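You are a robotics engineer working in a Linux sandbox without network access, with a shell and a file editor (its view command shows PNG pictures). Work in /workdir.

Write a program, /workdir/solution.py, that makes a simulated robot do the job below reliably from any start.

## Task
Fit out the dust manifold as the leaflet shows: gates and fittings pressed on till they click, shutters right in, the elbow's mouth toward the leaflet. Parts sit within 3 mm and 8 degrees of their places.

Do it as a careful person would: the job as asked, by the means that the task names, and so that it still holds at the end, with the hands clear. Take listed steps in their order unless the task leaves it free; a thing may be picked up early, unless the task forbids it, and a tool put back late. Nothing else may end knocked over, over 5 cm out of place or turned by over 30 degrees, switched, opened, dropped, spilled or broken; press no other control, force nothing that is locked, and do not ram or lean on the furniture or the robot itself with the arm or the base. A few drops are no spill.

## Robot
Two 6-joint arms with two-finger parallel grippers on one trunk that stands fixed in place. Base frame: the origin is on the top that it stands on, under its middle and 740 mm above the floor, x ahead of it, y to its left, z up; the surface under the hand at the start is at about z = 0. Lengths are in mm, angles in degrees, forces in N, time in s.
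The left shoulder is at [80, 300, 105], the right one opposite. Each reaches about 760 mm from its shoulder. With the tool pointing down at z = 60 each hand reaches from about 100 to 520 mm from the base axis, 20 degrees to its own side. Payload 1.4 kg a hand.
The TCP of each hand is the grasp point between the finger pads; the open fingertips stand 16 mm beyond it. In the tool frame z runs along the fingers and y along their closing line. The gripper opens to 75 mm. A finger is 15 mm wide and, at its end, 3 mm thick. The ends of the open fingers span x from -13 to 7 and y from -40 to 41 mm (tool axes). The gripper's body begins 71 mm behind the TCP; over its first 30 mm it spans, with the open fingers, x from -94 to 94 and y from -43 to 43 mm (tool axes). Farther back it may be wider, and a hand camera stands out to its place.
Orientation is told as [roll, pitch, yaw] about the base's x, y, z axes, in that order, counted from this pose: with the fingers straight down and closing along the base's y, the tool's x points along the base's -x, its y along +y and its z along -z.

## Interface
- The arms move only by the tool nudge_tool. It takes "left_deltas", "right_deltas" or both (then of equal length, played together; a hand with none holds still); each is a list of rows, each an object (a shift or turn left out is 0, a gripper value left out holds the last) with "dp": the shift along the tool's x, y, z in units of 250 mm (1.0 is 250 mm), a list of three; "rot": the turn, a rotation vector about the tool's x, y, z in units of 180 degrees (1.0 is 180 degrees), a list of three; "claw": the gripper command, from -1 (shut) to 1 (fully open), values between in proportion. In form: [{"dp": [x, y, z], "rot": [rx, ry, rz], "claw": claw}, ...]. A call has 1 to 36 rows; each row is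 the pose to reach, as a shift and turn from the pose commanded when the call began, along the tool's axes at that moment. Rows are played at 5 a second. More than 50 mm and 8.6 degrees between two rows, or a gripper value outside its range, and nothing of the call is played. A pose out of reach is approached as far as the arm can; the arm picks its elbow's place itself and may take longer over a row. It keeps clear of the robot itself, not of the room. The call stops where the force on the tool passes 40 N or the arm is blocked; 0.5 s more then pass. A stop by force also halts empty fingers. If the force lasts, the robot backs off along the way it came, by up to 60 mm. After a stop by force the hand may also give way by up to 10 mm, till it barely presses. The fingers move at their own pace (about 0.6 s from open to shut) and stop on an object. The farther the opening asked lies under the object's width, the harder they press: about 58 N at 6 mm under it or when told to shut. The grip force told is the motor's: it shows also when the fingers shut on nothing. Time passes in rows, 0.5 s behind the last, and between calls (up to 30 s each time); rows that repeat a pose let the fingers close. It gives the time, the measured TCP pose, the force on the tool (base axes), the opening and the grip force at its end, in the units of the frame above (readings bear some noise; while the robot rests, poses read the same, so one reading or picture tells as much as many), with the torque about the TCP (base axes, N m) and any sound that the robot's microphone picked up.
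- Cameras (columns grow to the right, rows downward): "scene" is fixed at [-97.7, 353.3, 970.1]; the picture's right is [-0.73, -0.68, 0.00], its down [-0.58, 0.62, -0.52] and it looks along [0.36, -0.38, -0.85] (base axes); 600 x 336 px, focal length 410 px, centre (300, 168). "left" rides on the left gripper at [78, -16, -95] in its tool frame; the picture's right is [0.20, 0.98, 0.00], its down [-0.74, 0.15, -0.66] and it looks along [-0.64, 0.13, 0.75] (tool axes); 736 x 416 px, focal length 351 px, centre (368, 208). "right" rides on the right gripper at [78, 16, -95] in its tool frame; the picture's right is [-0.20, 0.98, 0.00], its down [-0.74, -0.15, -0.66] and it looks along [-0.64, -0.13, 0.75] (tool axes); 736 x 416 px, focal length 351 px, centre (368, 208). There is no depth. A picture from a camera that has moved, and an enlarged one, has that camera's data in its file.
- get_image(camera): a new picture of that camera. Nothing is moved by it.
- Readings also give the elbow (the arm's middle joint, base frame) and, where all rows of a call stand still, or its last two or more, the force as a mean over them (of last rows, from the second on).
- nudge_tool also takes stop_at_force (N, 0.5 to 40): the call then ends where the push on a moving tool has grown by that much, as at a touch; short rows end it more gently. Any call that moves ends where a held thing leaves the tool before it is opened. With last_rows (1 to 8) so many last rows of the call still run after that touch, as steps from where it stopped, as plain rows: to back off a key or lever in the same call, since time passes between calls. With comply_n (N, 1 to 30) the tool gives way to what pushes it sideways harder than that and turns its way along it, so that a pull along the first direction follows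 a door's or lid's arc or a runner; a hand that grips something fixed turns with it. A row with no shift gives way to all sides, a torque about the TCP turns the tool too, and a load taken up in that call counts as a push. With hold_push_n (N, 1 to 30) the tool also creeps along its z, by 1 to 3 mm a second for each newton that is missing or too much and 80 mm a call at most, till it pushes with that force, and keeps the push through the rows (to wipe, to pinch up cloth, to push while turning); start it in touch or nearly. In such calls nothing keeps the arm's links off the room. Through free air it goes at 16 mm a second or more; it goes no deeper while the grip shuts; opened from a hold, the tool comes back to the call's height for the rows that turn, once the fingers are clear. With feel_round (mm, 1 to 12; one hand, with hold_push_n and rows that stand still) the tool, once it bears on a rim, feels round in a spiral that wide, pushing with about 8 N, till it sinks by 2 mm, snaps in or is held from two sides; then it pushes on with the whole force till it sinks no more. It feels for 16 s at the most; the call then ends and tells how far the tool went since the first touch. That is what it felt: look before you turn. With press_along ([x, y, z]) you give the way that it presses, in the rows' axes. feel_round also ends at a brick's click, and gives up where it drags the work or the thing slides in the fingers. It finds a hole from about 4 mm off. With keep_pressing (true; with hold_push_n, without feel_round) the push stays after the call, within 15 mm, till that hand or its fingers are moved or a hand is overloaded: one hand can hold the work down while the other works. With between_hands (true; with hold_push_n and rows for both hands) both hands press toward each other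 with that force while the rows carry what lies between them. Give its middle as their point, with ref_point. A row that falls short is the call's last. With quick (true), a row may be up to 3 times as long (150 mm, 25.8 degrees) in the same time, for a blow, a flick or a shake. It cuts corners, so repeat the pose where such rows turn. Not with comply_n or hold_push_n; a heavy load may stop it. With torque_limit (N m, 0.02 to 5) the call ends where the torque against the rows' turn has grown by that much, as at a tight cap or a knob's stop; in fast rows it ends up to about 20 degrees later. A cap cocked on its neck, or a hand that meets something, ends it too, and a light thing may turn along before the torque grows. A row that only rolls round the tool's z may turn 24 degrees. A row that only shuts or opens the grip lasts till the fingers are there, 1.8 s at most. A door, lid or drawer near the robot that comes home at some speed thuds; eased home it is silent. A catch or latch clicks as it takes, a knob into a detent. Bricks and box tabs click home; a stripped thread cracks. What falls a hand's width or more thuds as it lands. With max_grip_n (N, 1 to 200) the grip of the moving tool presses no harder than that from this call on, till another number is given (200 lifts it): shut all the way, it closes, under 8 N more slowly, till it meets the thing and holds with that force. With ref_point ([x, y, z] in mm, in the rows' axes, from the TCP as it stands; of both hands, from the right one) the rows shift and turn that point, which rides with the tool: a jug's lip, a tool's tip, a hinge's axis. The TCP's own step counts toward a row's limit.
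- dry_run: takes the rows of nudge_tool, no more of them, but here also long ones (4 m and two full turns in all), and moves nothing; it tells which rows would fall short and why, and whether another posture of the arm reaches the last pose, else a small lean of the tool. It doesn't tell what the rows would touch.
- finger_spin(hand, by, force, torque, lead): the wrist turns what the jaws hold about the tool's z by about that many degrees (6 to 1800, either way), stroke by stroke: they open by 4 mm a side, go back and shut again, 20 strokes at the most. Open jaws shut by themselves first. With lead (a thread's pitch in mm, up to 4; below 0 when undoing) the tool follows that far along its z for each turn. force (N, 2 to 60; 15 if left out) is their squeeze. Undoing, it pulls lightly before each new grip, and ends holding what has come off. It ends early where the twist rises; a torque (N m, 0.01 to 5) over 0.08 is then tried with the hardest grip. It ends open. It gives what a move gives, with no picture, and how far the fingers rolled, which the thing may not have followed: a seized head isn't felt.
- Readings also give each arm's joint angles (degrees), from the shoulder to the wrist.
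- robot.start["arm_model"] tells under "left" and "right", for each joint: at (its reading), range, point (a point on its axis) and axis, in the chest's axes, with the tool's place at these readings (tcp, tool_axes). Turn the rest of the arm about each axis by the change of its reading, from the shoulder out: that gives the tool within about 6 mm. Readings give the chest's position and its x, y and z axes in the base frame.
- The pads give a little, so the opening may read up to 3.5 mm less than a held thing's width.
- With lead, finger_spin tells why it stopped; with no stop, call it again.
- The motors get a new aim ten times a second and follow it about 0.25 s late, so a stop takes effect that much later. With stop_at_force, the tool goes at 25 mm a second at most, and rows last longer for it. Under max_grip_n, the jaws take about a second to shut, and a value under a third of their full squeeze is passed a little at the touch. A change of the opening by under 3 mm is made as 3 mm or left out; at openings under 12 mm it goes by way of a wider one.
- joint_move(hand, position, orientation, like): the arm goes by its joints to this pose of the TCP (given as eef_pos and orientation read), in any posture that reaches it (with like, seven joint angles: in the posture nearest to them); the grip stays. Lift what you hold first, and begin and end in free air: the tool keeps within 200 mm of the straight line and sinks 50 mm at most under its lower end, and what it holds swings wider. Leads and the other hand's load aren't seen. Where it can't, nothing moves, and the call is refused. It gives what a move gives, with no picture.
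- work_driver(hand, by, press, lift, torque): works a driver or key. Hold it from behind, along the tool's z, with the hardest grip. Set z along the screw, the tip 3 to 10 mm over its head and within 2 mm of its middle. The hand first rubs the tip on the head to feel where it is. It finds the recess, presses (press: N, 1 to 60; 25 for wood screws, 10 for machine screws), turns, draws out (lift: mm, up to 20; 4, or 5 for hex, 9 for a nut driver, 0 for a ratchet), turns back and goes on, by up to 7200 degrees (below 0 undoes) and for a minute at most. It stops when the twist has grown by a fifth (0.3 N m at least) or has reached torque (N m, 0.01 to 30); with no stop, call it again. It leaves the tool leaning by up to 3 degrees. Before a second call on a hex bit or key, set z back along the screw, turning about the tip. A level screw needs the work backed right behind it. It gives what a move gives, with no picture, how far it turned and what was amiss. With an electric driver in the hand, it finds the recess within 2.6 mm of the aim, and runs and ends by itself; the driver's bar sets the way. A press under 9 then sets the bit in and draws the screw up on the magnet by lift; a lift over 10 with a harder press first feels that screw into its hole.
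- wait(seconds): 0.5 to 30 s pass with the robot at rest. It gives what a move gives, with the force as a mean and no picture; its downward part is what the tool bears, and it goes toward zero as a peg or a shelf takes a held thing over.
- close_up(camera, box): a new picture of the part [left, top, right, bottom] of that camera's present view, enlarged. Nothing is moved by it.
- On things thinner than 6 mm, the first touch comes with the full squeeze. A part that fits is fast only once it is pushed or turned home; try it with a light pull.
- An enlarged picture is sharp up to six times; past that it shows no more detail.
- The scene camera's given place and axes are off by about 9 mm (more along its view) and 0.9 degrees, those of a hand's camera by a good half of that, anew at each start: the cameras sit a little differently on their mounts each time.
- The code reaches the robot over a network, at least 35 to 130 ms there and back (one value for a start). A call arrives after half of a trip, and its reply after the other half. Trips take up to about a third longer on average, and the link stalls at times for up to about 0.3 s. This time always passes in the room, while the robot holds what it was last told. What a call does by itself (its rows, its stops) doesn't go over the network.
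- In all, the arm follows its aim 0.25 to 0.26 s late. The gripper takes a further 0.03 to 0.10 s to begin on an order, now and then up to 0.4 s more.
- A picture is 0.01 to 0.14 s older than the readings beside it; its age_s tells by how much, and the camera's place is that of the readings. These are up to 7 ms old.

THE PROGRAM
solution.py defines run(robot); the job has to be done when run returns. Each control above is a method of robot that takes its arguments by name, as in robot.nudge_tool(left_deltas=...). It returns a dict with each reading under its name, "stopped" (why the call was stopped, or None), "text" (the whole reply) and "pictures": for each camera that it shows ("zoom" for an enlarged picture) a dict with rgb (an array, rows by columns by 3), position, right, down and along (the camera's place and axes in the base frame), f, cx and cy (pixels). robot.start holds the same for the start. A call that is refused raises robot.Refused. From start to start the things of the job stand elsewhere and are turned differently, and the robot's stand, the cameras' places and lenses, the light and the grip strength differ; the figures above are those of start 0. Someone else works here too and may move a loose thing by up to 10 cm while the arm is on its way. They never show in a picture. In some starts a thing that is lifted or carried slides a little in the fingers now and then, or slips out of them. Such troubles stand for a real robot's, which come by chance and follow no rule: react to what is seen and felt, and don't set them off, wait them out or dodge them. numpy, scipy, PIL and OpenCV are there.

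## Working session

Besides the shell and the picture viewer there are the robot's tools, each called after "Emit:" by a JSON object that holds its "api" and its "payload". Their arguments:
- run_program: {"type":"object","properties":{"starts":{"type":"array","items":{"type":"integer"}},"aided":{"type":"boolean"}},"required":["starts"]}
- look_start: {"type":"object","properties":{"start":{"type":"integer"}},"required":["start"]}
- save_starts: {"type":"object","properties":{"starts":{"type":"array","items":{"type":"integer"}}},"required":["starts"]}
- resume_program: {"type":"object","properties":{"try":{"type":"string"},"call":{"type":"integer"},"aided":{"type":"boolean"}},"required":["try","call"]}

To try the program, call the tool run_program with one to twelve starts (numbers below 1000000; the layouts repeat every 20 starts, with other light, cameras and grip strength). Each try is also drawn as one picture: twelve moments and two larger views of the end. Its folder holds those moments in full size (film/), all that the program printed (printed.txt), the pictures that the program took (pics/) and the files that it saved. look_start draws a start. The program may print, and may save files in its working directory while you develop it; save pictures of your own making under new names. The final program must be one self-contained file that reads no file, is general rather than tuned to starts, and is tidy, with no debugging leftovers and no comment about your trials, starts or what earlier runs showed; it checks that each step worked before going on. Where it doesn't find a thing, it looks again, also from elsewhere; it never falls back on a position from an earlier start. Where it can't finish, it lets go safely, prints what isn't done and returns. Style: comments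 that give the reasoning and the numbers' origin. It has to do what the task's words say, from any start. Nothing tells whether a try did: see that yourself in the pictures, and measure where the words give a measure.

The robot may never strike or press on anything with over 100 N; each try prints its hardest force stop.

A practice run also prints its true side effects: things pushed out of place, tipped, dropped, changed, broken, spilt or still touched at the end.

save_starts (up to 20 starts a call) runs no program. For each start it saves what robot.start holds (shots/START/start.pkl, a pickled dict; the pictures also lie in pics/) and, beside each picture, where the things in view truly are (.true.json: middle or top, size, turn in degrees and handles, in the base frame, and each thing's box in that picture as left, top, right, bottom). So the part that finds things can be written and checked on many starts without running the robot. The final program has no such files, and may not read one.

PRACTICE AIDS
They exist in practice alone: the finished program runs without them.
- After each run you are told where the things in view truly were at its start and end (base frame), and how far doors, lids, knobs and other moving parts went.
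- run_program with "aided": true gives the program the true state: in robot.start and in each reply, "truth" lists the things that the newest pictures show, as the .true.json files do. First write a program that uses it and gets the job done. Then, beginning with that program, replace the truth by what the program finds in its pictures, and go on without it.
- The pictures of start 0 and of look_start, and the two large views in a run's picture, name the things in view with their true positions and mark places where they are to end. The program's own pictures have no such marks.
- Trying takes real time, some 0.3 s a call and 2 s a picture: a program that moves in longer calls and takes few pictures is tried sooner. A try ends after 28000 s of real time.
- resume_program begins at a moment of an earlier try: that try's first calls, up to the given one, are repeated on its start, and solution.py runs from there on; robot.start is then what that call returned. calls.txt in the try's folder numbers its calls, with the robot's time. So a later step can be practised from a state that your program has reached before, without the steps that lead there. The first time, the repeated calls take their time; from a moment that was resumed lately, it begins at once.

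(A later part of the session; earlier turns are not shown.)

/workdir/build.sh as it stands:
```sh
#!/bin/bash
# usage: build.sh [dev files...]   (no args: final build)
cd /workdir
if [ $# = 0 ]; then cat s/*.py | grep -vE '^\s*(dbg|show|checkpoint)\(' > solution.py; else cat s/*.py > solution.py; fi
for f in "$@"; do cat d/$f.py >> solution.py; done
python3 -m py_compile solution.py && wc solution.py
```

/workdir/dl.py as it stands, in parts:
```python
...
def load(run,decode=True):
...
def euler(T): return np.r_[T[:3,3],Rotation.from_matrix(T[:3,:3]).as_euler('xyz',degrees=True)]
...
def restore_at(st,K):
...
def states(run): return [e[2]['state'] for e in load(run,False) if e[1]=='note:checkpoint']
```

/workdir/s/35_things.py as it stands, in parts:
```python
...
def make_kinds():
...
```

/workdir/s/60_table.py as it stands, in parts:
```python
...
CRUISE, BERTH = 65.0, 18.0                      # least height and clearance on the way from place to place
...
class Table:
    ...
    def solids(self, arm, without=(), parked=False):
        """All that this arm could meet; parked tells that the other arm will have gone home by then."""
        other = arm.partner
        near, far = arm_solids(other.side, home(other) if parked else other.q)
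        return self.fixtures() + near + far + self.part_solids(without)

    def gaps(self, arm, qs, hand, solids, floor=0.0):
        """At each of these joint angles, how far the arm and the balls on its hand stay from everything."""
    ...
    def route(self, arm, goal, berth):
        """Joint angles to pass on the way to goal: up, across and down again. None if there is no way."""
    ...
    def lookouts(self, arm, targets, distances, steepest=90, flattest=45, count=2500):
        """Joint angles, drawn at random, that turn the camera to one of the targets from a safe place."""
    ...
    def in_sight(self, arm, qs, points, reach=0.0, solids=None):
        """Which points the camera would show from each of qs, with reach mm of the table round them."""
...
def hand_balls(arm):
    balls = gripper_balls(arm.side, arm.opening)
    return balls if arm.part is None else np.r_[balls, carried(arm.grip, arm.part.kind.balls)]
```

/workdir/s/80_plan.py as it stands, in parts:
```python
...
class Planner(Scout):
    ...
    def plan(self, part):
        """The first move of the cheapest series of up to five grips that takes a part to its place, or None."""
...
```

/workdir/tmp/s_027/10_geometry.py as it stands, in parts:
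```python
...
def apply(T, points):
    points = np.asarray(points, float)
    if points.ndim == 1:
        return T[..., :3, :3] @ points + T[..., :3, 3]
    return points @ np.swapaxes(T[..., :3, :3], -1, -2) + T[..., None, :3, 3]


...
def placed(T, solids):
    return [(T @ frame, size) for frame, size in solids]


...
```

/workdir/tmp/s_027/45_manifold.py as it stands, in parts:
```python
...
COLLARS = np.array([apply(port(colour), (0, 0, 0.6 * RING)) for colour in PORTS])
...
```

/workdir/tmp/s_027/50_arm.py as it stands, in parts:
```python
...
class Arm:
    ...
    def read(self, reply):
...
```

```bash
cd /workdir && export OMP_NUM_THREADS=1 OPENBLAS_NUM_THREADS=1; cat > tmp/t84.py <<'E'
exec(open('/workdir/dl.py').read())
K=make_kinds()
for st in states('027_start13'):
    S=restore_at(st,K);p=S.parts[9]
    if st['n']>540 and not p.fitted and p.pose is not None:
        t=time.time();m=S.plan(p)
        print(st['n'],euler(p.pose),round(p.merit,2),m and (m.arm.name,m.width,p.kind.lean[m.choice%len(p.kind.grip)],round(m.cost,1)),round(time.time()-t,1))
print(euler(S.manifold))
E
python3 tmp/t84.py; grep -n "reducer" runs/027_start13/debug.txt | cut -c1-200 | tail -22
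```

```text
617 [ 558.5  -393.17   27.5   179.84   75.41  -51.29] 0.77 None 0.6
644 [ 558.5  -393.17   27.5   179.84   75.41  -51.29] 0.77 None 0.6
679 [ 558.5  -393.17   27.5   179.84   75.41  -51.29] 0.77 None 0.6
708 [ 558.5  -393.17   27.5   179.84   75.41  -51.29] 0.77 None 0.6
756 [233.97 224.74  32.35 179.91  77.43  47.97] 0.66 ('right', np.int64(49), np.int64(-56), np.float64(4.4)) 0.3
783 [163.96  26.62   2.69   0.43  -0.1  143.64] 0.66 ('right', np.int64(49), np.int64(22), np.float64(2.2)) 0.2
[465.93 -97.3    0.     0.     0.    -0.08]
292:== grey reducer right lean 82 width 28 to None [276.98 129.39   0.     0.     0.    92.78] from [ 239.05 -474.17   28.57  179.6    76.86   78.  ]
293:[544] refind grey reducer [-0.31  3.51  2.06  0.3   0.06 -0.76] 0.51 0.58 206 [67, 60, 67]
294:[546] refind grey reducer [ 0.38 -0.24 -0.39 -0.05 -0.03  0.05] 0.49 0.57 289 [92, 90, 92]
352:[708] SETBACK no way is found to take the grey reducer
354:[714] SETBACK no way is found to take the grey reducer
356:[716] SETBACK no way is found to take the grey reducer
358:[723] SETBACK no way is found to take the grey reducer
360:[725] SETBACK no way is found to take the grey reducer
362:== grey reducer right lean 30 width 62 to None [231.14 224.82  28.61 180.    76.    46.69] from [ 556.95 -393.79   27.27 -179.86   77.55  -49.92]
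363:[732] refind grey reducer [ 2.72  1.16 -1.29 -1.32 -1.23 -0.95] 0.47 0.46 162 [42, 42, 44]
364:[734] refind grey reducer [ 0.58  0.2  -0.19  0.   -0.07 -0.03] 0.53 0.53 158 [55, 55]
372:[756] refind grey reducer [ 3.38 -2.51  0.12 -1.06  0.95  1.37] 0.61 0.57 164 [64, 64]
374:== grey reducer right lean -56 width 49 to None [159.66  35.55   0.     0.     0.   143.77] from [233.97 224.74  32.35 179.91  77.43  47.97]
375:[761] refind grey reducer [-0.91  1.48  1.16  1.32 -0.94 -3.21] 0.67 0.58 231 [84, 84]
376:[763] refind grey reducer [ 0.17 -0.22 -0.49  0.07 -0.1  -0.24] 0.67 0.62 212 [80, 80]
384:[783] refind grey reducer [  5.36 -10.77  -0.56  -0.29   0.33  -0.13] 0.55 0.59 196 [-2, 66]
386:== grey reducer right lean 22 width 49 to yellow [465.99 -52.3   89.1    0.     0.    44.92] from [163.96  26.62   2.69   0.43  -0.1  143.64]
387:[789] refind grey reducer [ 0.73  1.85 -1.18 -0.31 -0.12  2.65] 0.50 0.47 219 [59, 59]
388:[791] refind grey reducer [-0.28 -0.58  1.53  0.41  0.19 -0.3 ] 0.55 0.53 212 [70, 70]
```

```bash
cd /workdir && ./build.sh dev full && rm -rf tmp/s_028 && cp -r s tmp/s_028
```

```text
  2245  15752 122261 solution.py
```

Emit:
{"api": "run_program", "payload": {"starts": [18,19,27,29,30,31,33,34,38,39,76,47], "aided": true}}

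```text
start 18: the program ran to its end; ended at 1326 s after 629 calls; force stops 0; side effects: none; picture: runs/028_start18/film.png
truly, at the start (base frame, mm): gate shutter middle [337.0, 83.0, 10.0], turned -103.0 degrees; gate shutter middle [222.0, -39.0, 10.0], turned -173.0 degrees; gate shutter middle [284.0, 369.0, 10.0], turned -50.0 degrees; gate shutter middle [221.0, -220.0, 10.0], turned 123.0 degrees; red blast gate middle [346.0, -65.0, 25.0], turned -62.0 degrees; black elbow middle [639.0, 335.0, 23.0], turned -132.0 degrees; yellow blast gate middle [337.0, 172.0, 25.0], turned -123.0 degrees; grey reducer middle [504.0, -263.0, 21.0], turned -113.0 degrees; green blast gate middle [346.0, -186.0, 25.0], turned 20.0 degrees; ribbed hose cuff middle [220.0, 93.0, 27.0], turned 166.0 degrees; blue blast gate middle [447.0, 358.0, 25.0], turned -80.0 degrees; blanking cap middle [187.0, -137.0, 12.0], turned 174.0 degrees; pointed infill middle [380.0, -446.0, 10.0], turned 0.0 degrees; pointed infill middle [500.0, -446.0, 10.0], turned 0.0 degrees; under bar middle [438.0, -496.0, 10.0], turned 0.0 degrees; under bar middle [438.0, -540.0, 10.0], turned 0.0 degrees
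truly, at the end (base frame, mm): gate shutter middle [458.0, 95.0, 88.0], turned -90.0 degrees; gate shutter middle [458.0, 185.0, 88.0], turned -90.0 degrees; gate shutter middle [458.0, 5.0, 88.0], turned -90.0 degrees; gate shutter middle [458.0, -85.0, 88.0], turned -90.0 degrees; red blast gate middle [470.0, 185.0, 82.0], turned -90.0 degrees; black elbow middle [480.0, 185.0, 126.0], turned -90.0 degrees; yellow blast gate middle [470.0, 95.0, 82.0], turned -90.0 degrees; grey reducer middle [470.0, 95.0, 120.0], turned -96.0 degrees; green blast gate middle [470.0, 5.0, 82.0], turned -90.0 degrees; ribbed hose cuff middle [470.0, 5.0, 116.0], turned 172.0 degrees; blue blast gate middle [470.0, -85.0, 82.0], turned -90.0 degrees; blanking cap middle [470.0, -85.0, 101.0], turned 83.0 degrees; pointed infill middle [380.0, -446.0, 10.0], turned 0.0 degrees; under bar middle [438.0, -496.0, 10.0], turned 0.0 degrees; under bar middle [438.0, -540.0, 10.0], turned 0.0 degrees; pointed infill middle [500.0, -446.0, 10.0], turned 0.0 degrees
Setback: the left arm was stopped: stopped in row 5 (left hand): the held thing left the tool; the commanded pose is now the measured one.
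Setback: the right arm was stopped: stopped in row 5 (right hand): the held thing left the tool; the commanded pose is now the measured one.
The manifold is fitted out.
629 1325.5 1368 174

start 19: the program ran to its end; ended at 1617 s after 784 calls; force stops 0; side effects: none; picture: runs/028_start19/film.png
truly, at the start (base frame, mm): gate shutter middle [199.0, 112.0, 10.0], turned 93.0 degrees; gate shutter middle [261.0, -8.0, 10.0], turned -122.0 degrees; gate shutter middle [252.0, 344.0, 10.0], turned -163.0 degrees; red blast gate middle [375.0, 2.0, 25.0], turned 137.0 degrees; black elbow middle [450.0, 325.0, 23.0], turned 138.0 degrees; yellow blast gate middle [342.0, 149.0, 25.0], turned 8.0 degrees; grey reducer middle [566.0, -284.0, 21.0], turned 3.0 degrees; green blast gate middle [476.0, -266.0, 25.0], turned 179.0 degrees; ribbed hose cuff middle [494.0, 436.0, 27.0], turned 145.0 degrees; blue blast gate middle [239.0, 195.0, 25.0], turned -66.0 degrees; blanking cap middle [324.0, -323.0, 12.0], turned -92.0 degrees; pointed infill middle [380.0, -446.0, 10.0], turned 0.0 degrees; pointed infill middle [500.0, -446.0, 10.0], turned 0.0 degrees; under bar middle [438.0, -496.0, 10.0], turned 0.0 degrees; under bar middle [438.0, -540.0, 10.0], turned 0.0 degrees; frame stile middle [428.0, -592.0, 10.0], turned 0.0 degrees
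truly, at the end (base frame, mm): gate shutter middle [458.0, -85.0, 88.0], turned -90.0 degrees; gate shutter middle [458.0, 185.0, 88.0], turned -90.0 degrees; gate shutter middle [458.0, 5.0, 88.0], turned -90.0 degrees; red blast gate middle [470.0, 185.0, 82.0], turned -90.0 degrees; black elbow middle [480.0, 185.0, 126.0], turned -90.0 degrees; grey reducer middle [470.0, 95.0, 120.0], turned -145.0 degrees; green blast gate middle [470.0, 5.0, 82.0], turned -90.0 degrees; blue blast gate middle [470.0, -85.0, 82.0], turned -90.0 degrees; blanking cap middle [470.0, -85.0, 101.0], turned -123.0 degrees; pointed infill middle [380.0, -446.0, 10.0], turned 0.0 degrees; under bar middle [438.0, -496.0, 10.0], turned 0.0 degrees; under bar middle [438.0, -540.0, 10.0], turned 0.0 degrees; pointed infill middle [500.0, -446.0, 10.0], turned 0.0 degrees; frame stile middle [428.0, -592.0, 10.0], turned 0.0 degrees; frame stile middle [428.0, -648.0, 10.0], turned 0.0 degrees; model slat middle [346.0, 709.0, 5.0], turned 0.0 degrees
The manifold is fitted out.
784 1616.6 1660 219

start 27: the program ran to its end; ended at 1650 s after 780 calls; force stops 0; side effects: none; picture: runs/028_start27/film.png
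truly, at the start (base frame, mm): gate shutter middle [348.0, -28.0, 10.0], turned -62.0 degrees; gate shutter middle [271.0, -195.0, 10.0], turned 18.0 degrees; gate shutter middle [218.0, 307.0, 10.0], turned 60.0 degrees; gate shutter middle [303.0, -312.0, 10.0], turned -89.0 degrees; red blast gate middle [392.0, -138.0, 25.0], turned -17.0 degrees; black elbow middle [523.0, 284.0, 23.0], turned 153.0 degrees; yellow blast gate middle [370.0, 91.0, 25.0], turned 97.0 degrees; grey reducer middle [574.0, -320.0, 21.0], turned -137.0 degrees; green blast gate middle [407.0, -331.0, 25.0], turned -26.0 degrees; ribbed hose cuff middle [354.0, 255.0, 27.0], turned -64.0 degrees; blue blast gate middle [206.0, 108.0, 25.0], turned -54.0 degrees; blanking cap middle [443.0, -444.0, 12.0], turned 38.0 degrees; pointed infill middle [380.0, -546.0, 10.0], turned 0.0 degrees; pointed infill middle [500.0, -546.0, 10.0], turned 0.0 degrees; under bar middle [438.0, -596.0, 10.0], turned 0.0 degrees; model slat middle [346.0, 609.0, 5.0], turned 0.0 degrees
truly, at the end (base frame, mm): gate shutter middle [458.0, -185.0, 88.0], turned -90.0 degrees; gate shutter middle [458.0, -95.0, 88.0], turned -90.0 degrees; gate shutter middle [458.0, -5.0, 88.0], turned -90.0 degrees; black elbow middle [480.0, 85.0, 126.0], turned -89.0 degrees; yellow blast gate middle [470.0, -5.0, 82.0], turned -90.0 degrees; green blast gate middle [470.0, -95.0, 82.0], turned -90.0 degrees; ribbed hose cuff middle [470.0, -95.0, 116.0], turned -126.0 degrees; blue blast gate middle [470.0, -185.0, 82.0], turned -90.0 degrees; blanking cap middle [470.0, -185.0, 101.0], turned 126.0 degrees; pointed infill middle [380.0, -546.0, 10.0], turned 0.0 degrees; model slat middle [346.0, 609.0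, 5.0], turned 0.0 degrees; under bar middle [438.0, -596.0, 10.0], turned 0.0 degrees; pointed infill middle [500.0, -546.0, 10.0], turned 0.0 degrees; halved infill middle [265.0, -630.0, 10.0], turned -90.0 degrees; model slat middle [354.0, 656.0, 5.0], turned 0.0 degrees; under bar middle [438.0, -640.0, 10.0], turned 0.0 degrees
Setback: the steel shutter is not where it was.
The manifold is fitted out.
780 1649.5 1677 200

start 29: the program ran to its end; ended at 1524 s after 730 calls; force stops 0; side effects: none; picture: runs/028_start29/film.png
truly, at the start (base frame, mm): gate shutter middle [256.0, -73.0, 10.0], turned -89.0 degrees; gate shutter middle [252.0, -138.0, 10.0], turned -88.0 degrees; gate shutter middle [291.0, 239.0, 10.0], turned 154.0 degrees; gate shutter middle [349.0, -445.0, 10.0], turned -121.0 degrees; red blast gate middle [386.0, -185.0, 25.0], turned 126.0 degrees; black elbow middle [524.0, 261.0, 23.0], turned 78.0 degrees; yellow blast gate middle [267.0, 22.0, 25.0], turned 17.0 degrees; green blast gate middle [435.0, -357.0, 25.0], turned -90.0 degrees; ribbed hose cuff middle [380.0, 260.0, 27.0], turned -32.0 degrees; blue blast gate middle [330.0, 123.0, 25.0], turned -54.0 degrees; blanking cap middle [326.0, -310.0, 12.0], turned -72.0 degrees; model slat middle [346.0, 559.0, 5.0], turned 0.0 degrees; model slat middle [354.0, 606.0, 5.0], turned 0.0 degrees; pointed infill middle [500.0, -596.0, 10.0], turned 0.0 degrees; leaflet middle [648.0, -53.0, 133.0], turned -86.0 degrees; under bar middle [438.0, -646.0, 10.0], turned 0.0 degrees
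truly, at the end (base frame, mm): gate shutter middle [458.0, 35.0, 88.0], turned -90.0 degrees; gate shutter middle [458.0, -145.0, 88.0], turned -90.0 degrees; gate shutter middle [458.0, -55.0, 88.0], turned -90.0 degrees; gate shutter middle [458.0, -235.0, 88.0], turned -90.0 degrees; red blast gate middle [470.0, 35.0, 82.0], turned -90.0 degrees; black elbow middle [480.0, 35.0, 126.0], turned -91.0 degrees; yellow blast gate middle [470.0, -55.0, 82.0], turned -90.0 degrees; grey reducer middle [470.0, -55.0, 120.0], turned 141.0 degrees; green blast gate middle [470.0, -145.0, 82.0], turned -90.0 degrees; ribbed hose cuff middle [470.0, -145.0, 116.0], turned -61.0 degrees; blue blast gate middle [470.0, -235.0, 82.0], turned -90.0 degrees; blanking cap middle [470.0, -235.0, 101.0], turned 17.0 degrees; model slat middle [346.0, 559.0, 5.0], turned 0.0 degrees; pointed infill middle [380.0, -596.0, 10.0], turned 0.0 degrees; model slat middle [354.0, 606.0, 5.0], turned 0.0 degrees; model slat middle [342.0, 653.0, 5.0], turned 0.0 degrees
The manifold is fitted out.
730 1524.2 1590 213

start 30: the program ran to its end; ended at 1372 s after 641 calls; force stops 0; side effects: none; picture: runs/028_start30/film.png
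truly, at the start (base frame, mm): gate shutter middle [237.0, 38.0, 10.0], turned -75.0 degrees; gate shutter middle [343.0, -4.0, 10.0], turned -107.0 degrees; gate shutter middle [231.0, 289.0, 10.0], turned -11.0 degrees; gate shutter middle [146.0, -204.0, 10.0], turned -63.0 degrees; red blast gate middle [334.0, -121.0, 25.0], turned -151.0 degrees; black elbow middle [449.0, 268.0, 23.0], turned -86.0 degrees; yellow blast gate middle [300.0, 127.0, 25.0], turned -72.0 degrees; grey reducer middle [215.0, -300.0, 21.0], turned 106.0 degrees; green blast gate middle [362.0, -215.0, 25.0], turned -8.0 degrees; ribbed hose cuff middle [236.0, 386.0, 27.0], turned 166.0 degrees; blue blast gate middle [336.0, 266.0, 25.0], turned 142.0 degrees; blanking cap middle [454.0, -275.0, 12.0], turned 11.0 degrees; pointed infill middle [380.0, -496.0, 10.0], turned 0.0 degrees; pointed infill middle [500.0, -496.0, 10.0], turned 0.0 degrees; under bar middle [438.0, -546.0, 10.0], turned 0.0 degrees; under bar middle [438.0, -590.0, 10.0], turned 0.0 degrees
truly, at the end (base frame, mm): gate shutter middle [458.0, -135.0, 88.0], turned -90.0 degrees; gate shutter middle [458.0, 135.0, 88.0], turned -90.0 degrees; gate shutter middle [458.0, -45.0, 88.0], turned -90.0 degrees; gate shutter middle [458.0, 45.0, 88.0], turned -89.0 degrees; red blast gate middle [470.0, 135.0, 82.0], turned -89.0 degrees; black elbow middle [480.0, 135.0, 126.0], turned -88.0 degrees; yellow blast gate middle [470.0, 45.0, 82.0], turned -89.0 degrees; grey reducer middle [470.0, 45.0, 120.0], turned -116.0 degrees; green blast gate middle [470.0, -45.0, 82.0], turned -90.0 degrees; ribbed hose cuff middle [470.0, -45.0, 116.0], turned 152.0 degrees; blue blast gate middle [470.0, -135.0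, 82.0], turned -90.0 degrees; blanking cap middle [470.0, -135.0, 101.0], turned -44.0 degrees; pointed infill middle [380.0, -496.0, 10.0], turned 0.0 degrees; halved infill middle [265.0, -580.0, 10.0], turned -90.0 degrees; under bar middle [438.0, -546.0, 10.0], turned 0.0 degrees; pointed infill middle [500.0, -496.0, 10.0], turned 0.0 degrees
The manifold is fitted out.
641 1371.7 1476 187

start 31: the program ran to its end; ended at 1465 s after 702 calls; force stops 0; side effects: none; picture: runs/028_start31/film.png
truly, at the start (base frame, mm): gate shutter middle [277.0, 72.0, 10.0], turned -89.0 degrees; gate shutter middle [319.0, 3.0, 10.0], turned -89.0 degrees; gate shutter middle [280.0, 399.0, 10.0], turned -132.0 degrees; gate shutter middle [224.0, -312.0, 10.0], turned -151.0 degrees; red blast gate middle [371.0, -119.0, 25.0], turned 65.0 degrees; black elbow middle [464.0, 477.0, 23.0], turned 43.0 degrees; yellow blast gate middle [297.0, 198.0, 25.0], turned -85.0 degrees; grey reducer middle [425.0, -357.0, 21.0], turned 46.0 degrees; green blast gate middle [527.0, -227.0, 25.0], turned -3.0 degrees; ribbed hose cuff middle [317.0, 285.0, 27.0], turned 138.0 degrees; blue blast gate middle [474.0, 313.0, 25.0], turned -123.0 degrees; blanking cap middle [271.0, -131.0, 12.0], turned -12.0 degrees; pointed infill middle [380.0, -446.0, 10.0], turned 0.0 degrees; pointed infill middle [500.0, -446.0, 10.0], turned 0.0 degrees; under bar middle [438.0, -496.0, 10.0], turned 0.0 degrees; under bar middle [438.0, -540.0, 10.0], turned 0.0 degrees
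truly, at the end (base frame, mm): gate shutter middle [458.0, 95.0, 88.0], turned -90.0 degrees; gate shutter middle [458.0, 185.0, 88.0], turned -91.0 degrees; gate shutter middle [458.0, 5.0, 88.0], turned -90.0 degrees; gate shutter middle [458.0, -85.0, 88.0], turned -90.0 degrees; red blast gate middle [470.0, 185.0, 82.0], turned -90.0 degrees; black elbow middle [480.0, 185.0, 126.0], turned -90.0 degrees; yellow blast gate middle [470.0, 95.0, 82.0], turned -90.0 degrees; grey reducer middle [470.0, 95.0, 120.0], turned 31.0 degrees; green blast gate middle [470.0, 5.0, 82.0], turned -90.0 degrees; ribbed hose cuff middle [470.0, 5.0, 116.0], turned 168.0 degrees; blue blast gate middle [470.0, -85.0, 82.0], turned -90.0 degrees; blanking cap middle [470.0, -85.0, 101.0], turned 34.0 degrees; pointed infill middle [380.0, -446.0, 10.0], turned 0.0 degrees; under bar middle [438.0, -496.0, 10.0], turned 0.0 degrees; under bar middle [438.0, -540.0, 10.0], turned 0.0 degrees; frame stile middle [428.0, -592.0, 10.0], turned 0.0 degrees
Setback: the right arm was stopped: stopped in row 10 (right hand): the held thing left the tool; the commanded pose is now the measured one.
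The manifold is fitted out.
702 1465.2 1571 210

start 33: the program ran to its end; ended at 1909 s after 922 calls; force stops 0; side effects: none; picture: runs/028_start33/film.png
truly, at the start (base frame, mm): gate shutter middle [323.0, -64.0, 10.0], turned -123.0 degrees; gate shutter middle [226.0, 195.0, 10.0], turned -60.0 degrees; gate shutter middle [237.0, -390.0, 10.0], turned -55.0 degrees; red blast gate middle [268.0, -216.0, 25.0], turned -82.0 degrees; black elbow middle [560.0, 176.0, 23.0], turned 165.0 degrees; yellow blast gate middle [343.0, 40.0, 25.0], turned -92.0 degrees; grey reducer middle [239.0, -502.0, 21.0], turned -102.0 degrees; green blast gate middle [376.0, -329.0, 25.0], turned 62.0 degrees; ribbed hose cuff middle [436.0, 257.0, 27.0], turned -164.0 degrees; blue blast gate middle [323.0, 125.0, 25.0], turned -76.0 degrees; blanking cap middle [578.0, -455.0, 12.0], turned -109.0 degrees; leaflet middle [658.0, -154.0, 133.0], turned -92.0 degrees; model slat middle [346.0, 559.0, 5.0], turned 0.0 degrees; pointed infill middle [380.0, -596.0, 10.0], turned 0.0 degrees; model slat middle [354.0, 606.0, 5.0], turned 0.0 degrees; pointed infill middle [500.0, -596.0, 10.0], turned 0.0 degrees
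truly, at the end (base frame, mm): gate shutter middle [458.0, 35.0, 88.0], turned -90.0 degrees; gate shutter middle [458.0, -235.0, 88.0], turned -90.0 degrees; gate shutter middle [458.0, -145.0, 88.0], turned -90.0 degrees; red blast gate middle [470.0, 35.0, 82.0], turned -90.0 degrees; black elbow middle [480.0, 35.0, 126.0], turned -89.0 degrees; yellow blast gate middle [470.0, -55.0, 82.0], turned -90.0 degrees; grey reducer middle [470.0, -55.0, 120.0], turned -104.0 degrees; green blast gate middle [470.0, -145.0, 82.0], turned -90.0 degrees; ribbed hose cuff middle [470.0, -145.0, 116.0], turned -122.0 degrees; blue blast gate middle [470.0, -235.0, 82.0], turned -90.0 degrees; blanking cap middle [470.0, -235.0, 101.0], turned -104.0 degrees; model slat middle [346.0, 559.0, 5.0], turned 0.0 degrees; pointed infill middle [380.0, -596.0, 10.0], turned 0.0 degrees; model slat middle [354.0, 606.0, 5.0], turned 0.0 degrees; forked post middle [180.0, 611.0, 10.0], turned 0.0 degrees; model slat middle [342.0, 653.0, 5.0], turned 0.0 degrees
Setback: the right arm was stopped: stopped in row 5 (right hand): the held thing left the tool; the commanded pose is now the measured one.
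Setback: the right arm was stopped: stopped in row 20 (right hand): the held thing left the tool; the commanded pose is now the measured one.
Setback: the left arm was stopped: stopped in row 5 (left hand): the held thing left the tool; the commanded pose is now the measured one.
Setback: the left arm was stopped: stopped in row 9 (left hand): the held thing left the tool; the commanded pose is now the measured one.
Setback: the right arm was stopped: stopped in row 5 (right hand): the held thing left the tool; the commanded pose is now the measured one.
Setback: the steel shutter does not go into its seat.
Setback: the left arm finds no way.
The manifold is fitted out.
922 1908.7 1976 300

start 34: the program ran to its end; ended at 1303 s after 601 calls; force stops 0; side effects: none; picture: runs/028_start34/film.png
truly, at the start (base frame, mm): gate shutter middle [310.0, -59.0, 10.0], turned -58.0 degrees; gate shutter middle [267.0, -145.0, 10.0], turned -80.0 degrees; gate shutter middle [198.0, -424.0, 10.0], turned -72.0 degrees; red blast gate middle [292.0, -234.0, 25.0], turned -117.0 degrees; black elbow middle [488.0, 309.0, 23.0], turned 65.0 degrees; yellow blast gate middle [326.0, 30.0, 25.0], turned 174.0 degrees; grey reducer middle [303.0, -416.0, 21.0], turned -87.0 degrees; green blast gate middle [405.0, -394.0, 25.0], turned -107.0 degrees; ribbed hose cuff middle [477.0, 202.0, 27.0], turned -160.0 degrees; blue blast gate middle [355.0, 146.0, 25.0], turned -39.0 degrees; blanking cap middle [580.0, -397.0, 12.0], turned -120.0 degrees; model slat middle [346.0, 559.0, 5.0], turned 0.0 degrees; pointed infill middle [380.0, -596.0, 10.0], turned 0.0 degrees; leaflet middle [669.0, -100.0, 133.0], turned -90.0 degrees; model slat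 middle [354.0, 606.0, 5.0], turned 0.0 degrees; pointed infill middle [500.0, -596.0, 10.0], turned 0.0 degrees
truly, at the end (base frame, mm): gate shutter middle [458.0, -235.0, 88.0], turned -90.0 degrees; gate shutter middle [458.0, -145.0, 88.0], turned -90.0 degrees; gate shutter middle [458.0, 35.0, 88.0], turned -90.0 degrees; red blast gate middle [470.0, 35.0, 82.0], turned -90.0 degrees; black elbow middle [480.0, 35.0, 126.0], turned -90.0 degrees; yellow blast gate middle [470.0, -55.0, 82.0], turned -90.0 degrees; grey reducer middle [470.0, -55.0, 120.0], turned -114.0 degrees; green blast gate middle [470.0, -145.0, 82.0], turned -90.0 degrees; ribbed hose cuff middle [470.0, -145.0, 116.0], turned -162.0 degrees; blue blast gate middle [470.0, -235.0, 82.0], turned -90.0 degrees; blanking cap middle [470.0, -235.0, 101.0], turned -118.0 degrees; model slat middle [346.0, 559.0, 5.0], turned 0.0 degrees; model slat middle [354.0, 606.0, 5.0], turned 0.0 degrees; pointed infill middle [380.0, -596.0, 10.0], turned 0.0 degrees; halved infill middle [265.0, -680.0, 10.0], turned -90.0 degrees; under bar middle [438.0, -646.0, 10.0], turned 0.0 degrees
The manifold is fitted out.
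601 1303.2 1333 175

start 38: the program ran to its end; ended at 1271 s after 620 calls; force stops 0; side effects: none; picture: runs/028_start38/film.png
truly, at the start (base frame, mm): gate shutter middle [337.0, 83.0, 10.0], turned -103.0 degrees; gate shutter middle [222.0, -39.0, 10.0], turned -173.0 degrees; gate shutter middle [284.0, 369.0, 10.0], turned -50.0 degrees; gate shutter middle [221.0, -220.0, 10.0], turned 123.0 degrees; red blast gate middle [346.0, -65.0, 25.0], turned -62.0 degrees; black elbow middle [639.0, 335.0, 23.0], turned -132.0 degrees; yellow blast gate middle [337.0, 172.0, 25.0], turned -123.0 degrees; grey reducer middle [504.0, -263.0, 21.0], turned -113.0 degrees; green blast gate middle [346.0, -186.0, 25.0], turned 20.0 degrees; ribbed hose cuff middle [220.0, 93.0, 27.0], turned 166.0 degrees; blue blast gate middle [447.0, 358.0, 25.0], turned -80.0 degrees; blanking cap middle [187.0, -137.0, 12.0], turned 174.0 degrees; pointed infill middle [380.0, -446.0, 10.0], turned 0.0 degrees; pointed infill middle [500.0, -446.0, 10.0], turned 0.0 degrees; under bar middle [438.0, -496.0, 10.0], turned 0.0 degrees; under bar middle [438.0, -540.0, 10.0], turned 0.0 degrees
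truly, at the end (base frame, mm): gate shutter middle [458.0, 95.0, 88.0], turned -91.0 degrees; gate shutter middle [458.0, 185.0, 88.0], turned -90.0 degrees; gate shutter middle [458.0, -85.0, 88.0], turned -90.0 degrees; red blast gate middle [470.0, 185.0, 82.0], turned -90.0 degrees; black elbow middle [480.0, 185.0, 126.0], turned -89.0 degrees; yellow blast gate middle [470.0, 95.0, 82.0], turned -90.0 degrees; grey reducer middle [470.0, 95.0, 120.0], turned 103.0 degrees; blue blast gate middle [470.0, -85.0, 82.0], turned -90.0 degrees; blanking cap middle [470.0, -85.0, 101.0], turned 85.0 degrees; pointed infill middle [380.0, -446.0, 10.0], turned 0.0 degrees; under bar middle [438.0, -496.0, 10.0], turned 0.0 degrees; under bar middle [438.0, -540.0, 10.0], turned 0.0 degrees; pointed infill middle [500.0, -446.0, 10.0], turned 0.0 degrees; frame stile middle [428.0, -592.0, 10.0], turned 0.0 degrees; frame stile middle [428.0, -648.0, 10.0], turned 0.0 degrees; model slat middle [346.0, 709.0, 5.0], turned 0.0 degrees
The manifold is fitted out.
620 1271.0 1377 174

start 39: the program ran to its end; ended at 1914 s after 898 calls; force stops 0; side effects: none; picture: runs/028_start39/film.png
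truly, at the start (base frame, mm): gate shutter middle [199.0, 112.0, 10.0], turned 93.0 degrees; gate shutter middle [261.0, -8.0, 10.0], turned -122.0 degrees; gate shutter middle [252.0, 344.0, 10.0], turned -163.0 degrees; red blast gate middle [375.0, 2.0, 25.0], turned 137.0 degrees; black elbow middle [450.0, 325.0, 23.0], turned 138.0 degrees; yellow blast gate middle [342.0, 149.0, 25.0], turned 8.0 degrees; grey reducer middle [566.0, -284.0, 21.0], turned 3.0 degrees; green blast gate middle [476.0, -266.0, 25.0], turned 179.0 degrees; ribbed hose cuff middle [494.0, 436.0, 27.0], turned 145.0 degrees; blue blast gate middle [239.0, 195.0, 25.0], turned -66.0 degrees; blanking cap middle [324.0, -323.0, 12.0], turned -92.0 degrees; pointed infill middle [380.0, -446.0, 10.0], turned 0.0 degrees; pointed infill middle [500.0, -446.0, 10.0], turned 0.0 degrees; under bar middle [438.0, -496.0, 10.0], turned 0.0 degrees; under bar middle [438.0, -540.0, 10.0], turned 0.0 degrees; frame stile middle [428.0, -592.0, 10.0], turned 0.0 degrees
truly, at the end (base frame, mm): gate shutter middle [458.0, 185.0, 88.0], turned -90.0 degrees; gate shutter middle [458.0, 95.0, 88.0], turned -90.0 degrees; gate shutter middle [458.0, -85.0, 88.0], turned -90.0 degrees; red blast gate middle [470.0, 185.0, 82.0], turned -90.0 degrees; black elbow middle [480.0, 185.0, 126.0], turned -89.0 degrees; yellow blast gate middle [470.0, 95.0, 82.0], turned -90.0 degrees; grey reducer middle [470.0, 95.0, 120.0], turned -105.0 degrees; green blast gate middle [470.0, 5.0, 82.0], turned -90.0 degrees; ribbed hose cuff middle [470.0, 5.0, 116.0], turned 63.0 degrees; blue blast gate middle [470.0, -85.0, 82.0], turned -89.0 degrees; blanking cap middle [470.0, -85.0, 101.0], turned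 -121.0 degrees; pointed infill middle [380.0, -446.0, 10.0], turned 0.0 degrees; halved infill middle [265.0, -530.0, 10.0], turned -90.0 degrees; under bar middle [438.0, -496.0, 10.0], turned 0.0 degrees; under bar middle [438.0, -540.0, 10.0], turned 0.0 degrees; pointed infill middle [500.0, -446.0, 10.0], turned 0.0 degrees
Setback: it cannot be made out which way round the blue gate lies.
Setback: the right arm was stopped: stopped in row 16 (right hand): the held thing left the tool; the commanded pose is now the measured one.
Setback: the right arm was stopped: stopped in row 5 (right hand): the held thing left the tool; the commanded pose is now the measured one.
Setback: no way is found to take the steel shutter.
Setback: the left arm was stopped: stopped in row 5 (left hand): the held thing left the tool; the commanded pose is now the measured one.
Setback: the left arm was stopped: stopped in row 12 (left hand): the held thing left the tool; the commanded pose is now the measured one.
The manifold is fitted out.
898 1913.9 1934 288

start 76: the program ran to its end; ended at 36 s after 19 calls; force stops 0; side effects: none; picture: runs/028_start76/film.png
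truly, at the start (base frame, mm): gate shutter middle [254.0, -187.0, 10.0], turned -96.0 degrees; gate shutter middle [250.0, -340.0, 10.0], turned -80.0 degrees; gate shutter middle [146.0, 18.0, 10.0], turned 95.0 degrees; gate shutter middle [267.0, -640.0, 10.0], turned 154.0 degrees; red blast gate middle [378.0, -280.0, 25.0], turned 168.0 degrees; black elbow middle [511.0, 126.0, 23.0], turned -64.0 degrees; yellow blast gate middle [388.0, -116.0, 25.0], turned 101.0 degrees; grey reducer middle [635.0, -623.0, 21.0], turned -70.0 degrees; green blast gate middle [270.0, -490.0, 25.0], turned -69.0 degrees; ribbed hose cuff middle [132.0, 141.0, 27.0], turned 61.0 degrees; blanking cap middle [55.0, -459.0, 12.0], turned 32.0 degrees; model slat middle [346.0, 409.0, 5.0], turned 0.0 degrees; model slat middle [354.0, 456.0, 5.0], turned 0.0 degrees; model slat middle [342.0, 503.0, 5.0], turned 0.0 degrees; leaflet middle [656.0, -259.0, 133.0], turned -87.0 degrees; forked post middle [180.0, 461.0, 10.0], turned 0.0 degrees
truly, at the end (base frame, mm): gate shutter middle [254.0, -187.0, 10.0], turned -96.0 degrees; gate shutter middle [250.0, -340.0, 10.0], turned -80.0 degrees; gate shutter middle [146.0, 18.0, 10.0], turned 95.0 degrees; gate shutter middle [267.0, -640.0, 10.0], turned 154.0 degrees; red blast gate middle [378.0, -280.0, 25.0], turned 168.0 degrees; black elbow middle [511.0, 126.0, 23.0], turned -64.0 degrees; yellow blast gate middle [388.0, -116.0, 25.0], turned 101.0 degrees; grey reducer middle [635.0, -623.0, 21.0], turned -70.0 degrees; green blast gate middle [270.0, -490.0, 25.0], turned -69.0 degrees; ribbed hose cuff middle [132.0, 141.0, 27.0], turned 61.0 degrees; blue blast gate middle [227.0, -106.0, 25.0], turned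 -69.0 degrees; blanking cap middle [55.0, -459.0, 12.0], turned 32.0 degrees; model slat middle [346.0, 409.0, 5.0], turned 0.0 degrees; model slat middle [354.0, 456.0, 5.0], turned 0.0 degrees; model slat middle [342.0, 503.0, 5.0], turned 0.0 degrees; forked post middle [180.0, 461.0, 10.0], turned 0.0 degrees
Giving up: the left camera could not be calibrated.
Not done: 1 red gate not fitted; 1 yellow gate not fitted; 1 green gate not fitted; 1 blue gate not fitted; 4 steel shutter not fitted; 1 black elbow not fitted; 1 grey reducer not fitted; 1 orange cuff not fitted; 1 white cap not fitted; the shutter at the red port was not seen to be right in; the shutter at the yellow port was not seen to be right in; the shutter at the green port was not seen to be right in; the shutter at the blue port was not seen to be right in.
19 36.1 43 7

start 47: the program ran to its end; ended at 1984 s after 920 calls; force stops 0; side effects: none; picture: runs/028_start47/film.png
truly, at the start (base frame, mm): gate shutter middle [348.0, -28.0, 10.0], turned -62.0 degrees; gate shutter middle [271.0, -195.0, 10.0], turned 18.0 degrees; gate shutter middle [218.0, 307.0, 10.0], turned 60.0 degrees; gate shutter middle [303.0, -312.0, 10.0], turned -89.0 degrees; red blast gate middle [392.0, -138.0, 25.0], turned -17.0 degrees; black elbow middle [523.0, 284.0, 23.0], turned 153.0 degrees; yellow blast gate middle [370.0, 91.0, 25.0], turned 97.0 degrees; grey reducer middle [574.0, -320.0, 21.0], turned -137.0 degrees; green blast gate middle [407.0, -331.0, 25.0], turned -26.0 degrees; ribbed hose cuff middle [354.0, 255.0, 27.0], turned -64.0 degrees; blue blast gate middle [206.0, 108.0, 25.0], turned -54.0 degrees; blanking cap middle [443.0, -444.0, 12.0], turned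 38.0 degrees; pointed infill middle [380.0, -546.0, 10.0], turned 0.0 degrees; pointed infill middle [500.0, -546.0, 10.0], turned 0.0 degrees; under bar middle [438.0, -596.0, 10.0], turned 0.0 degrees; model slat middle [346.0, 609.0, 5.0], turned 0.0 degrees
truly, at the end (base frame, mm): gate shutter middle [458.0, -185.0, 88.0], turned -90.0 degrees; gate shutter middle [458.0, -95.0, 88.0], turned -90.0 degrees; gate shutter middle [458.0, -5.0, 88.0], turned -90.0 degrees; gate shutter middle [458.0, 85.0, 88.0], turned -90.0 degrees; red blast gate middle [470.0, 85.0, 82.0], turned -90.0 degrees; black elbow middle [480.0, 85.0, 126.0], turned -90.0 degrees; yellow blast gate middle [470.0, -5.0, 82.0], turned -90.0 degrees; grey reducer middle [470.0, -5.0, 120.0], turned -111.0 degrees; green blast gate middle [470.0, -95.0, 82.0], turned -90.0 degrees; ribbed hose cuff middle [470.0, -95.0, 116.0], turned -56.0 degrees; blue blast gate middle [470.0, -185.0, 82.0], turned -90.0 degrees; blanking cap middle [470.0, -185.0, 101.0], turned 45.0 degrees; pointed infill middle [380.0, -546.0, 10.0], turned 0.0 degrees; model slat middle [346.0, 609.0, 5.0], turned 0.0 degrees; under bar middle [438.0, -596.0, 10.0], turned 0.0 degrees; halved infill middle [265.0, -630.0, 10.0], turned -90.0 degrees
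Setback: the yellow gate is not where it was.
Setback: the left arm was stopped: stopped in row 5 (left hand): the held thing left the tool; the commanded pose is now the measured one.
Setback: the red gate is not where it was.
Setback: the right arm was stopped: stopped in row 6 (right hand): the held thing left the tool; the commanded pose is now the measured one.
Setback: the white cap did not click.
Setback: the left arm was stopped: stopped in row 13 (left hand): the held thing left the tool; the commanded pose is now the measured one.
The manifold is fitted out.
920 1984.4 2010 283
```

```bash
cd /workdir && cat runs/028_start76/debug.txt | cut -c1-200; cat runs/028_start76/calls.txt | cut -c1-120; cat s/45_manifold.py; cat sh.py | head -30
```

```text
[10] checkpoint step
[13] sight left 0.41 q [ -52.   -8.   93.   84.   36. -103.] miss 0 -> [-0.08  0.25  0.11  0.04  0.07  0.01]
[16] sight left 0.50 q [ -45.   39.   43.   67.  -11. -112.] miss [-18.02  -2.85 -13.16   0.91   2.07   0.17] -> [-0.38 -0.19 -0.31  0.03 -0.1  -0.05]
1 3.0 s get_image
2 4.6 s nudge_tool
3 5.8 s joint_move
4 5.9 s get_image
5 8.0 s nudge_tool
6 8.1 s get_image
7 9.5 s nudge_tool
8 10.7 s joint_move
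9 10.8 s get_image
10 12.9 s nudge_tool
11 17.2 s nudge_tool
12 20.0 s nudge_tool
13 20.1 s get_image
14 24.7 s nudge_tool
15 25.9 s nudge_tool
16 26.0 s get_image
17 32.1 s nudge_tool
18 34.9 s nudge_tool
19 36.1 s nudge_tool
# ---------------------------------------------------------------------------------------------
# Finding the manifold by its four coloured collars, and the leaflet behind it.

HUES = {'red': (0, 12, 0.45), 'yellow': (48, 9, 0.6), 'green': (130, 35, 0.35), 'blue': (218, 25, 0.4)}     # hue, +-, least saturation
COLLARS = np.array([apply(port(colour), (0, 0, 0.6 * RING)) for colour in PORTS])


def collar_blobs(view, colour):
    """The middles of the patches of this colour that are about as large as a collar would be."""
    hue, width, least = HUES[colour]
    h, s, v = cv2.split(cv2.cvtColor(view.image / 255, cv2.COLOR_RGB2HSV))
    mask = (np.abs(wrapped(h - hue)) < width) & (s > least) & (v > 0.08) & (view.blind == 0)
    found = []
    for outline in cv2.findContours(mask.astype(np.uint8), cv2.RETR_EXTERNAL, cv2.CHAIN_APPROX_NONE)[0]:
        middle, sides, _ = cv2.minAreaRect(outline)
        point = view.on_level(np.array([middle]), COLLARS[0, 2])[0]
        scale = apply(inv(view.pose), point)[2] / view.f
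        whole = view.shows(outline[:, 0] + 2 * unit(outline[:, 0] - middle)).mean() > 0.92
        if whole and 34 < max(sides) * scale < 75 and min(sides) * scale > 22:
            found.append((np.array(middle), point))
    return found


def find_manifold(view, mesh):
    """The manifold's fit in a view whose camera may be off by centimetres and degrees, or None."""
    blobs = [collar_blobs(view, colour) for colour in PORTS]
    best, row, guess = 2, None, None
    for i, j in ((0, 3), (0, 2), (1, 3)):
        for (_, a), (_, b) in itertools.product(blobs[i], blobs[j]):
            step = (b - a) / (j - i)
            if abs(norm(step) - PITCH) < 27 and abs(wrapped(heading(step) + 90)) < 30:
                misses = [min(((norm(point - a - (k - i) * step), k, uv) for uv, point in blobs[k]),
                              key=lambda m: m[0], default=(99, k, None)) for k in range(4)]
                merit = sum(1 - miss / 60 for miss, _, _ in misses if miss < 18)
                if merit > best:
                    best, row = merit, [(k, uv) for miss, k, uv in misses if miss < 18]
                    guess = shift(*(a + (1.5 - i) * step)[:2], 0) @ rz(heading(step) + 90)
    if row is None:
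        return None
    which, pixels = [k for k, _ in row], np.array([uv for _, uv in row])
    pivot = apply(guess, COLLARS.mean(0))

    def misfit(change):
        return np.r_[(view.project(apply(twist(change, pivot) @ guess, COLLARS[which])) - pixels).ravel() / 1.5,
                     change / (30, 30, 30, 4, 4, 4)]
    guess = twist(least_squares(misfit, np.zeros(6), loss='soft_l1').x, pivot) @ guess
    # Collars in a row don't tell the roll about that row, so several rolls are tried.
    starts = [guess @ twist(np.array([0, 0, 0, 0, roll, 0.0]), COLLARS.mean(0)) for roll in (0, -3.5, 3.5, -7, 7)]
    return best_fit(view, mesh, guess, (8, 8, 8, 6, 6, 4), (3, 2, 1.4, 1, 0.7, 0.5, 0.4), starts=starts, hops=12)


def find_leaflet(fits):
    """The leaflet's pose in the manifold's frame, from the manifold's fits. It is 420 x 306 mm and leans back."""
    spots = [(0, y, z, 0, np.sign(y), 0) for y in (-210, 210) for z in range(15, 300, 25)]
    spots = np.array(spots + [(0, y, z, 0, 0, np.sign(z - 1)) for z in (0, 306) for y in range(-190, 200, 38)], float)
    x, y, yaw = (a.ravel() for a in np.meshgrid(range(50, 115, 3), range(-90, 90, 3), range(-5, 6)))
    poses, total = shift(x, y, 0) @ rz(yaw) @ ry(30), 0
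    for fit in fits:
        # Paper is brighter than wood and wall, above all in blue.
        view, blue = fit.view, np.log(fit.view.image[..., 2] + 6)
        uv = [view.project(apply(fit.pose @ poses, spots[:, :3] + mm * spots[:, 3:])) for mm in (-3, 3, 7)]
        step = view.lookup(blue, uv[0]) - np.maximum(view.lookup(blue, uv[1]), view.lookup(blue, uv[2]))
        total = total + (np.clip(step, -0.15, 0.15) * view.shows(uv[1])).sum(1)
    return poses[np.argmax(total)]


# usage: sh.py RUN views(a-b or a,b,c) [labels|all] [cols] : montage of the fits shown
import sys;exec(open('/workdir/dl.py').read())
K=make_kinds();M={k:v.mesh for k,v in K.items()};M['collar']=Mesh(collar_skin());M['manifold']=manifold_mesh()
want=set(n for w in sys.argv[2].split(',') for n in range(int(w.split('-')[0]),int(w.split('-')[-1])+1));L=load(sys.argv[1],False);labels=sys.argv[3].split(',') if len(sys.argv)>3 and sys.argv[3]!='all' else None
S={e[2]['view']:e[2] for e in L if e[1]=='note:show'};ims=[]
for v in views(sys.argv[1],want):
    s=S.get(v.n,dict(label='look',poses=[]))
    if v.n in want and (labels is None or s['label'] in labels):
        ims.append(label(cv2.resize(draw(v,[(M[n],P,c) for (n,P),c in zip(s['poses'],[(255,0,255),(0,255,255),(0,255,0)])]),(736,416)),f"{v.n} {s['label']}"))
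cols=int(sys.argv[4]) if len(sys.argv)>4 else 3
print(len(ims));save(ims[:cols*cols+cols],cols=cols,w=min(736,1600//cols))
```

```bash
cd /workdir && export OMP_NUM_THREADS=1 OPENBLAS_NUM_THREADS=1; cat > tmp/t85.py <<'E'
exec(open('/workdir/dl.py').read())
K=make_kinds();run='028_start76'
L=load(run,False);cal=[e[2] for e in L if e[1]=='note:calib'][-1];S=restore_at(states(run)[0],K)
S.calibration.values=cal['values'];S.calibration.sightings=[(0,)]*2
a=S.arms[0];a.offset=cal['values'][:6];a.bare=[e[2] for e in L if e[1]=='note:look'][-1]['bare'];print(euler(S.manifold),a.offset,a.q)
for k in range(4):
    collars=apply(S.manifold,COLLARS)
    qs=S.lookouts(a,collars[1:3],(230,440),flattest=38,count=5000);n0=len(qs)
    qs=qs[S.in_sight(a,qs,collars,45,placed(S.manifold,S.leaflet)).all(1)]
    g=S.gaps(a,qs,hand_balls(a),S.solids(a),CRUISE-BERTH) if len(qs) else []
    print(n0,len(qs),np.sort(g)[::-1][:8].round(),[S.route(a,q,9) is not None for q in qs[np.array(g)>30][:6]])
print(S.gaps(a,a.q,hand_balls(a),S.solids(a)))
for e in L:
    if e[1]=='note:play': print(e[0],e[2]['arm'],e[2]['bare'].round())
E
python3 tmp/t85.py; for r in 027_start16 027_start56 028_start33 028_start29; do grep sight runs/$r/debug.txt | cut -c1-90; done
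```

```text
[ 461.61 -254.46    0.      0.      0.     -0.24] [ 0.01  1.29 -0.45  3.21  0.49  1.51] [ -44.85   39.02   43.07   66.53  -10.53 -111.91]
64 0 [] []
64 0 [] []
58 0 [] []
56 0 [] []
[60.]
5 left [ 25. -15.  84.  76.  -0.  -0.]
10 right [-25. -15.  86.  76.  -1.  -1.]
12 left [ -52.   -9.   93.   81.   36. -102.]
14 left [ -45.   38.   44.   63.  -11. -113.]
15 left [ -45.   38.   44.   63.  -11. -113.]
18 left [ 24. -16.  86.  72.   0.  -1.]
19 left [ 25. -16.  86.  72.  -1.  -1.]
[14] sight left 0.44 q [ -52.   -9.   98.   79.   36. -104.] miss 0 -> [-0.08  0.24  0.11 
[17] sight left 0.47 q [ -51.   26.   75.   40.   -1. -107.] miss [-15.5   -1.71 -15.51   
[19] sight left 0.46 q [ -51.   23.   60.   60.    6. -105.] miss [-2.29 -0.65 -1.21  0.2 
[21] sight left 0.44 q [ -56.   38.   54.   54.    9. -109.] miss [ 0.98 -0.04 -0.74  0.06
[23] sight left 0.47 q [-73.  23.  78.  44.  44. -94.] miss [ 2.59  0.45 -2.83  0.04 -0.28
[28] sight right 0.46 q [ -37.  -12.  133.   30.   54. -109.] miss [-23.1  -16.68   3.23  
[33] sight right 0.47 q [ 45.   8.  86.  77. -52. 115.] miss [ 7.7  24.09  2.31  1.31 -3.1
[37] sight right 0.44 q [ 17.  22.  69.  77. -18.  22.] miss [ 3.64 -0.17  1.62 -0.02 -0.1
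[39] sight right 0.46 q [ 17.   2.  89.  64.   1. -25.] miss [ 3.15 -1.25  2.29 -0.4  -0.0
[43] sight right 0.43 q [ -34.   14.  100.   60.   58. -111.] miss [-1.61  1.68  0.99  0.5
[14] sight left 0.44 q [ -51.  -10.   98.   79.   36. -104.] miss 0 -> [-0.06  0.17  0.06 
[17] sight left 0.48 q [-72.  38.  37.  79.  39. -90.] miss [-11.45   0.28 -10.16   0.27  
[19] sight left 0.47 q [ -49.   17.   70.   54.    3. -105.] miss [-5.56 -0.29 -2.38  0.42
[22] sight left 0.51 q [-80.  41.  39.  82.  54. -81.] miss [ 1.8   0.43 -2.38  0.2  -0.38
[26] sight left 0.48 q [-51.  26.  43.  76. -12.  67.] miss [ 1.23  2.13  0.5   0.12 -0.32
[31] sight right 0.46 q [ -24.  -38.  129.   44.   47. -109.] miss [ -5.41 -27.66  25.06  
[34] sight right 0.41 q [ 22. -15. 101.  67. -23.  45.] miss [ 9.92 17.58  3.85  0.61 -1.3
[37] sight right 0.42 q [ 1. 20. 73. 75. 23. -6.] miss [ 1.35 -1.88  3.55 -0.1  -0.03 -0.2
[39] sight right 0.39 q [ 17.   0.  89.  66.   1. -25.] miss [ 0.35 -0.13  1.19 -0.26  0.1
[41] sight right 0.40 q [ 24.   5.  81.  75.  -9. -20.] miss [-0.13  0.82 -0.27 -0.1   0.3
[13] sight left 0.42 q [ -53.   -9.   99.   79.   38. -102.] miss 0 -> [-0.05  0.08  0.04 
[16] sight left 0.43 q [-26.  36.  65.  48. -44.  41.] miss [16.44  9.22  3.99 -0.27 -3.15
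[20] sight left 0.40 q [ -73.   -1.  131.    5.   58. -103.] miss [-1.66 -0.92 -2.19 -0.09
[22] sight left 0.41 q [ -67.   40.   71.   61.   55. -104.] miss [-1.91 -0.64 -1.15  0.26
[28] sight left 0.40 q [-51.  32.  48.  69.   4.  79.] miss [ 1.76  1.91  1.35  0.39 -0.38
[33] sight right 0.44 q [ 51.  27.  86.  75. -48. 108.] miss [-2.49 -1.74 -7.7  -1.52  3.0
[36] sight right 0.45 q [ 36.  27.  57.  78.  -7. -28.] miss [ 4.87 -2.59  4.04 -0.57 -1.0
[40] sight right 0.49 q [ 57. -44. 128.  58. -45.  97.] miss [-0.22  2.48 -3.47  0.09 -0.5
[44] sight right 0.48 q [ 22. -22. 106.  57.  18. -54.] miss [-0.35 -0.68  0.21 -0.02 -0.2
[46] sight right 0.48 q [10. 18. 74. 73. 20. 19.] miss [ 0.84  0.62  1.62  0.11  0.11 -0.0
[14] sight left 0.46 q [ -52.  -10.   95.   82.   36. -103.] miss 0 -> [-0.05  0.06  0.03 
[17] sight left 0.46 q [-34.  30.  42.  78. -29.  67.] miss [ 5.81  2.12  1.75 -0.09 -0.43
[20] sight left 0.49 q [-46.   6.  76.  67.  -2.  50.] miss [ 0.7   0.72  0.76 -0.13  0.18
[23] sight left 0.48 q [ -39.   18.   59.   77.    3. -106.] miss [-3.07 -0.5  -0.43  0.35
[26] sight left 0.49 q [-38.  35.  43.  82.  -9.  -6.] miss [ 1.77  0.76 -0.96  0.07  0.61
[32] sight right 0.42 q [ 52.   4. 115.  43. -48. 108.] miss [-10.08  -8.12  -7.57   1.26 
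[36] sight right 0.45 q [ 26.  21.  64.  78.  10. -28.] miss [-2.72 -2.98 -1.15 -1.21  1.1
[39] sight right 0.45 q [ 20.  -6. 102.  51.  19. -46.] miss [ 0.74 -0.48  0.18  0.    0.4
[43] sight right 0.40 q [ 53.  27.  73.  85. -47. 107.] miss [ 0.15  1.56 -0.22  0.31 -0.4
[47] sight right 0.50 q [ -25.  -37.  136.   41.   57. -114.] miss [ 0.47  1.5  -4.12  0.0
```

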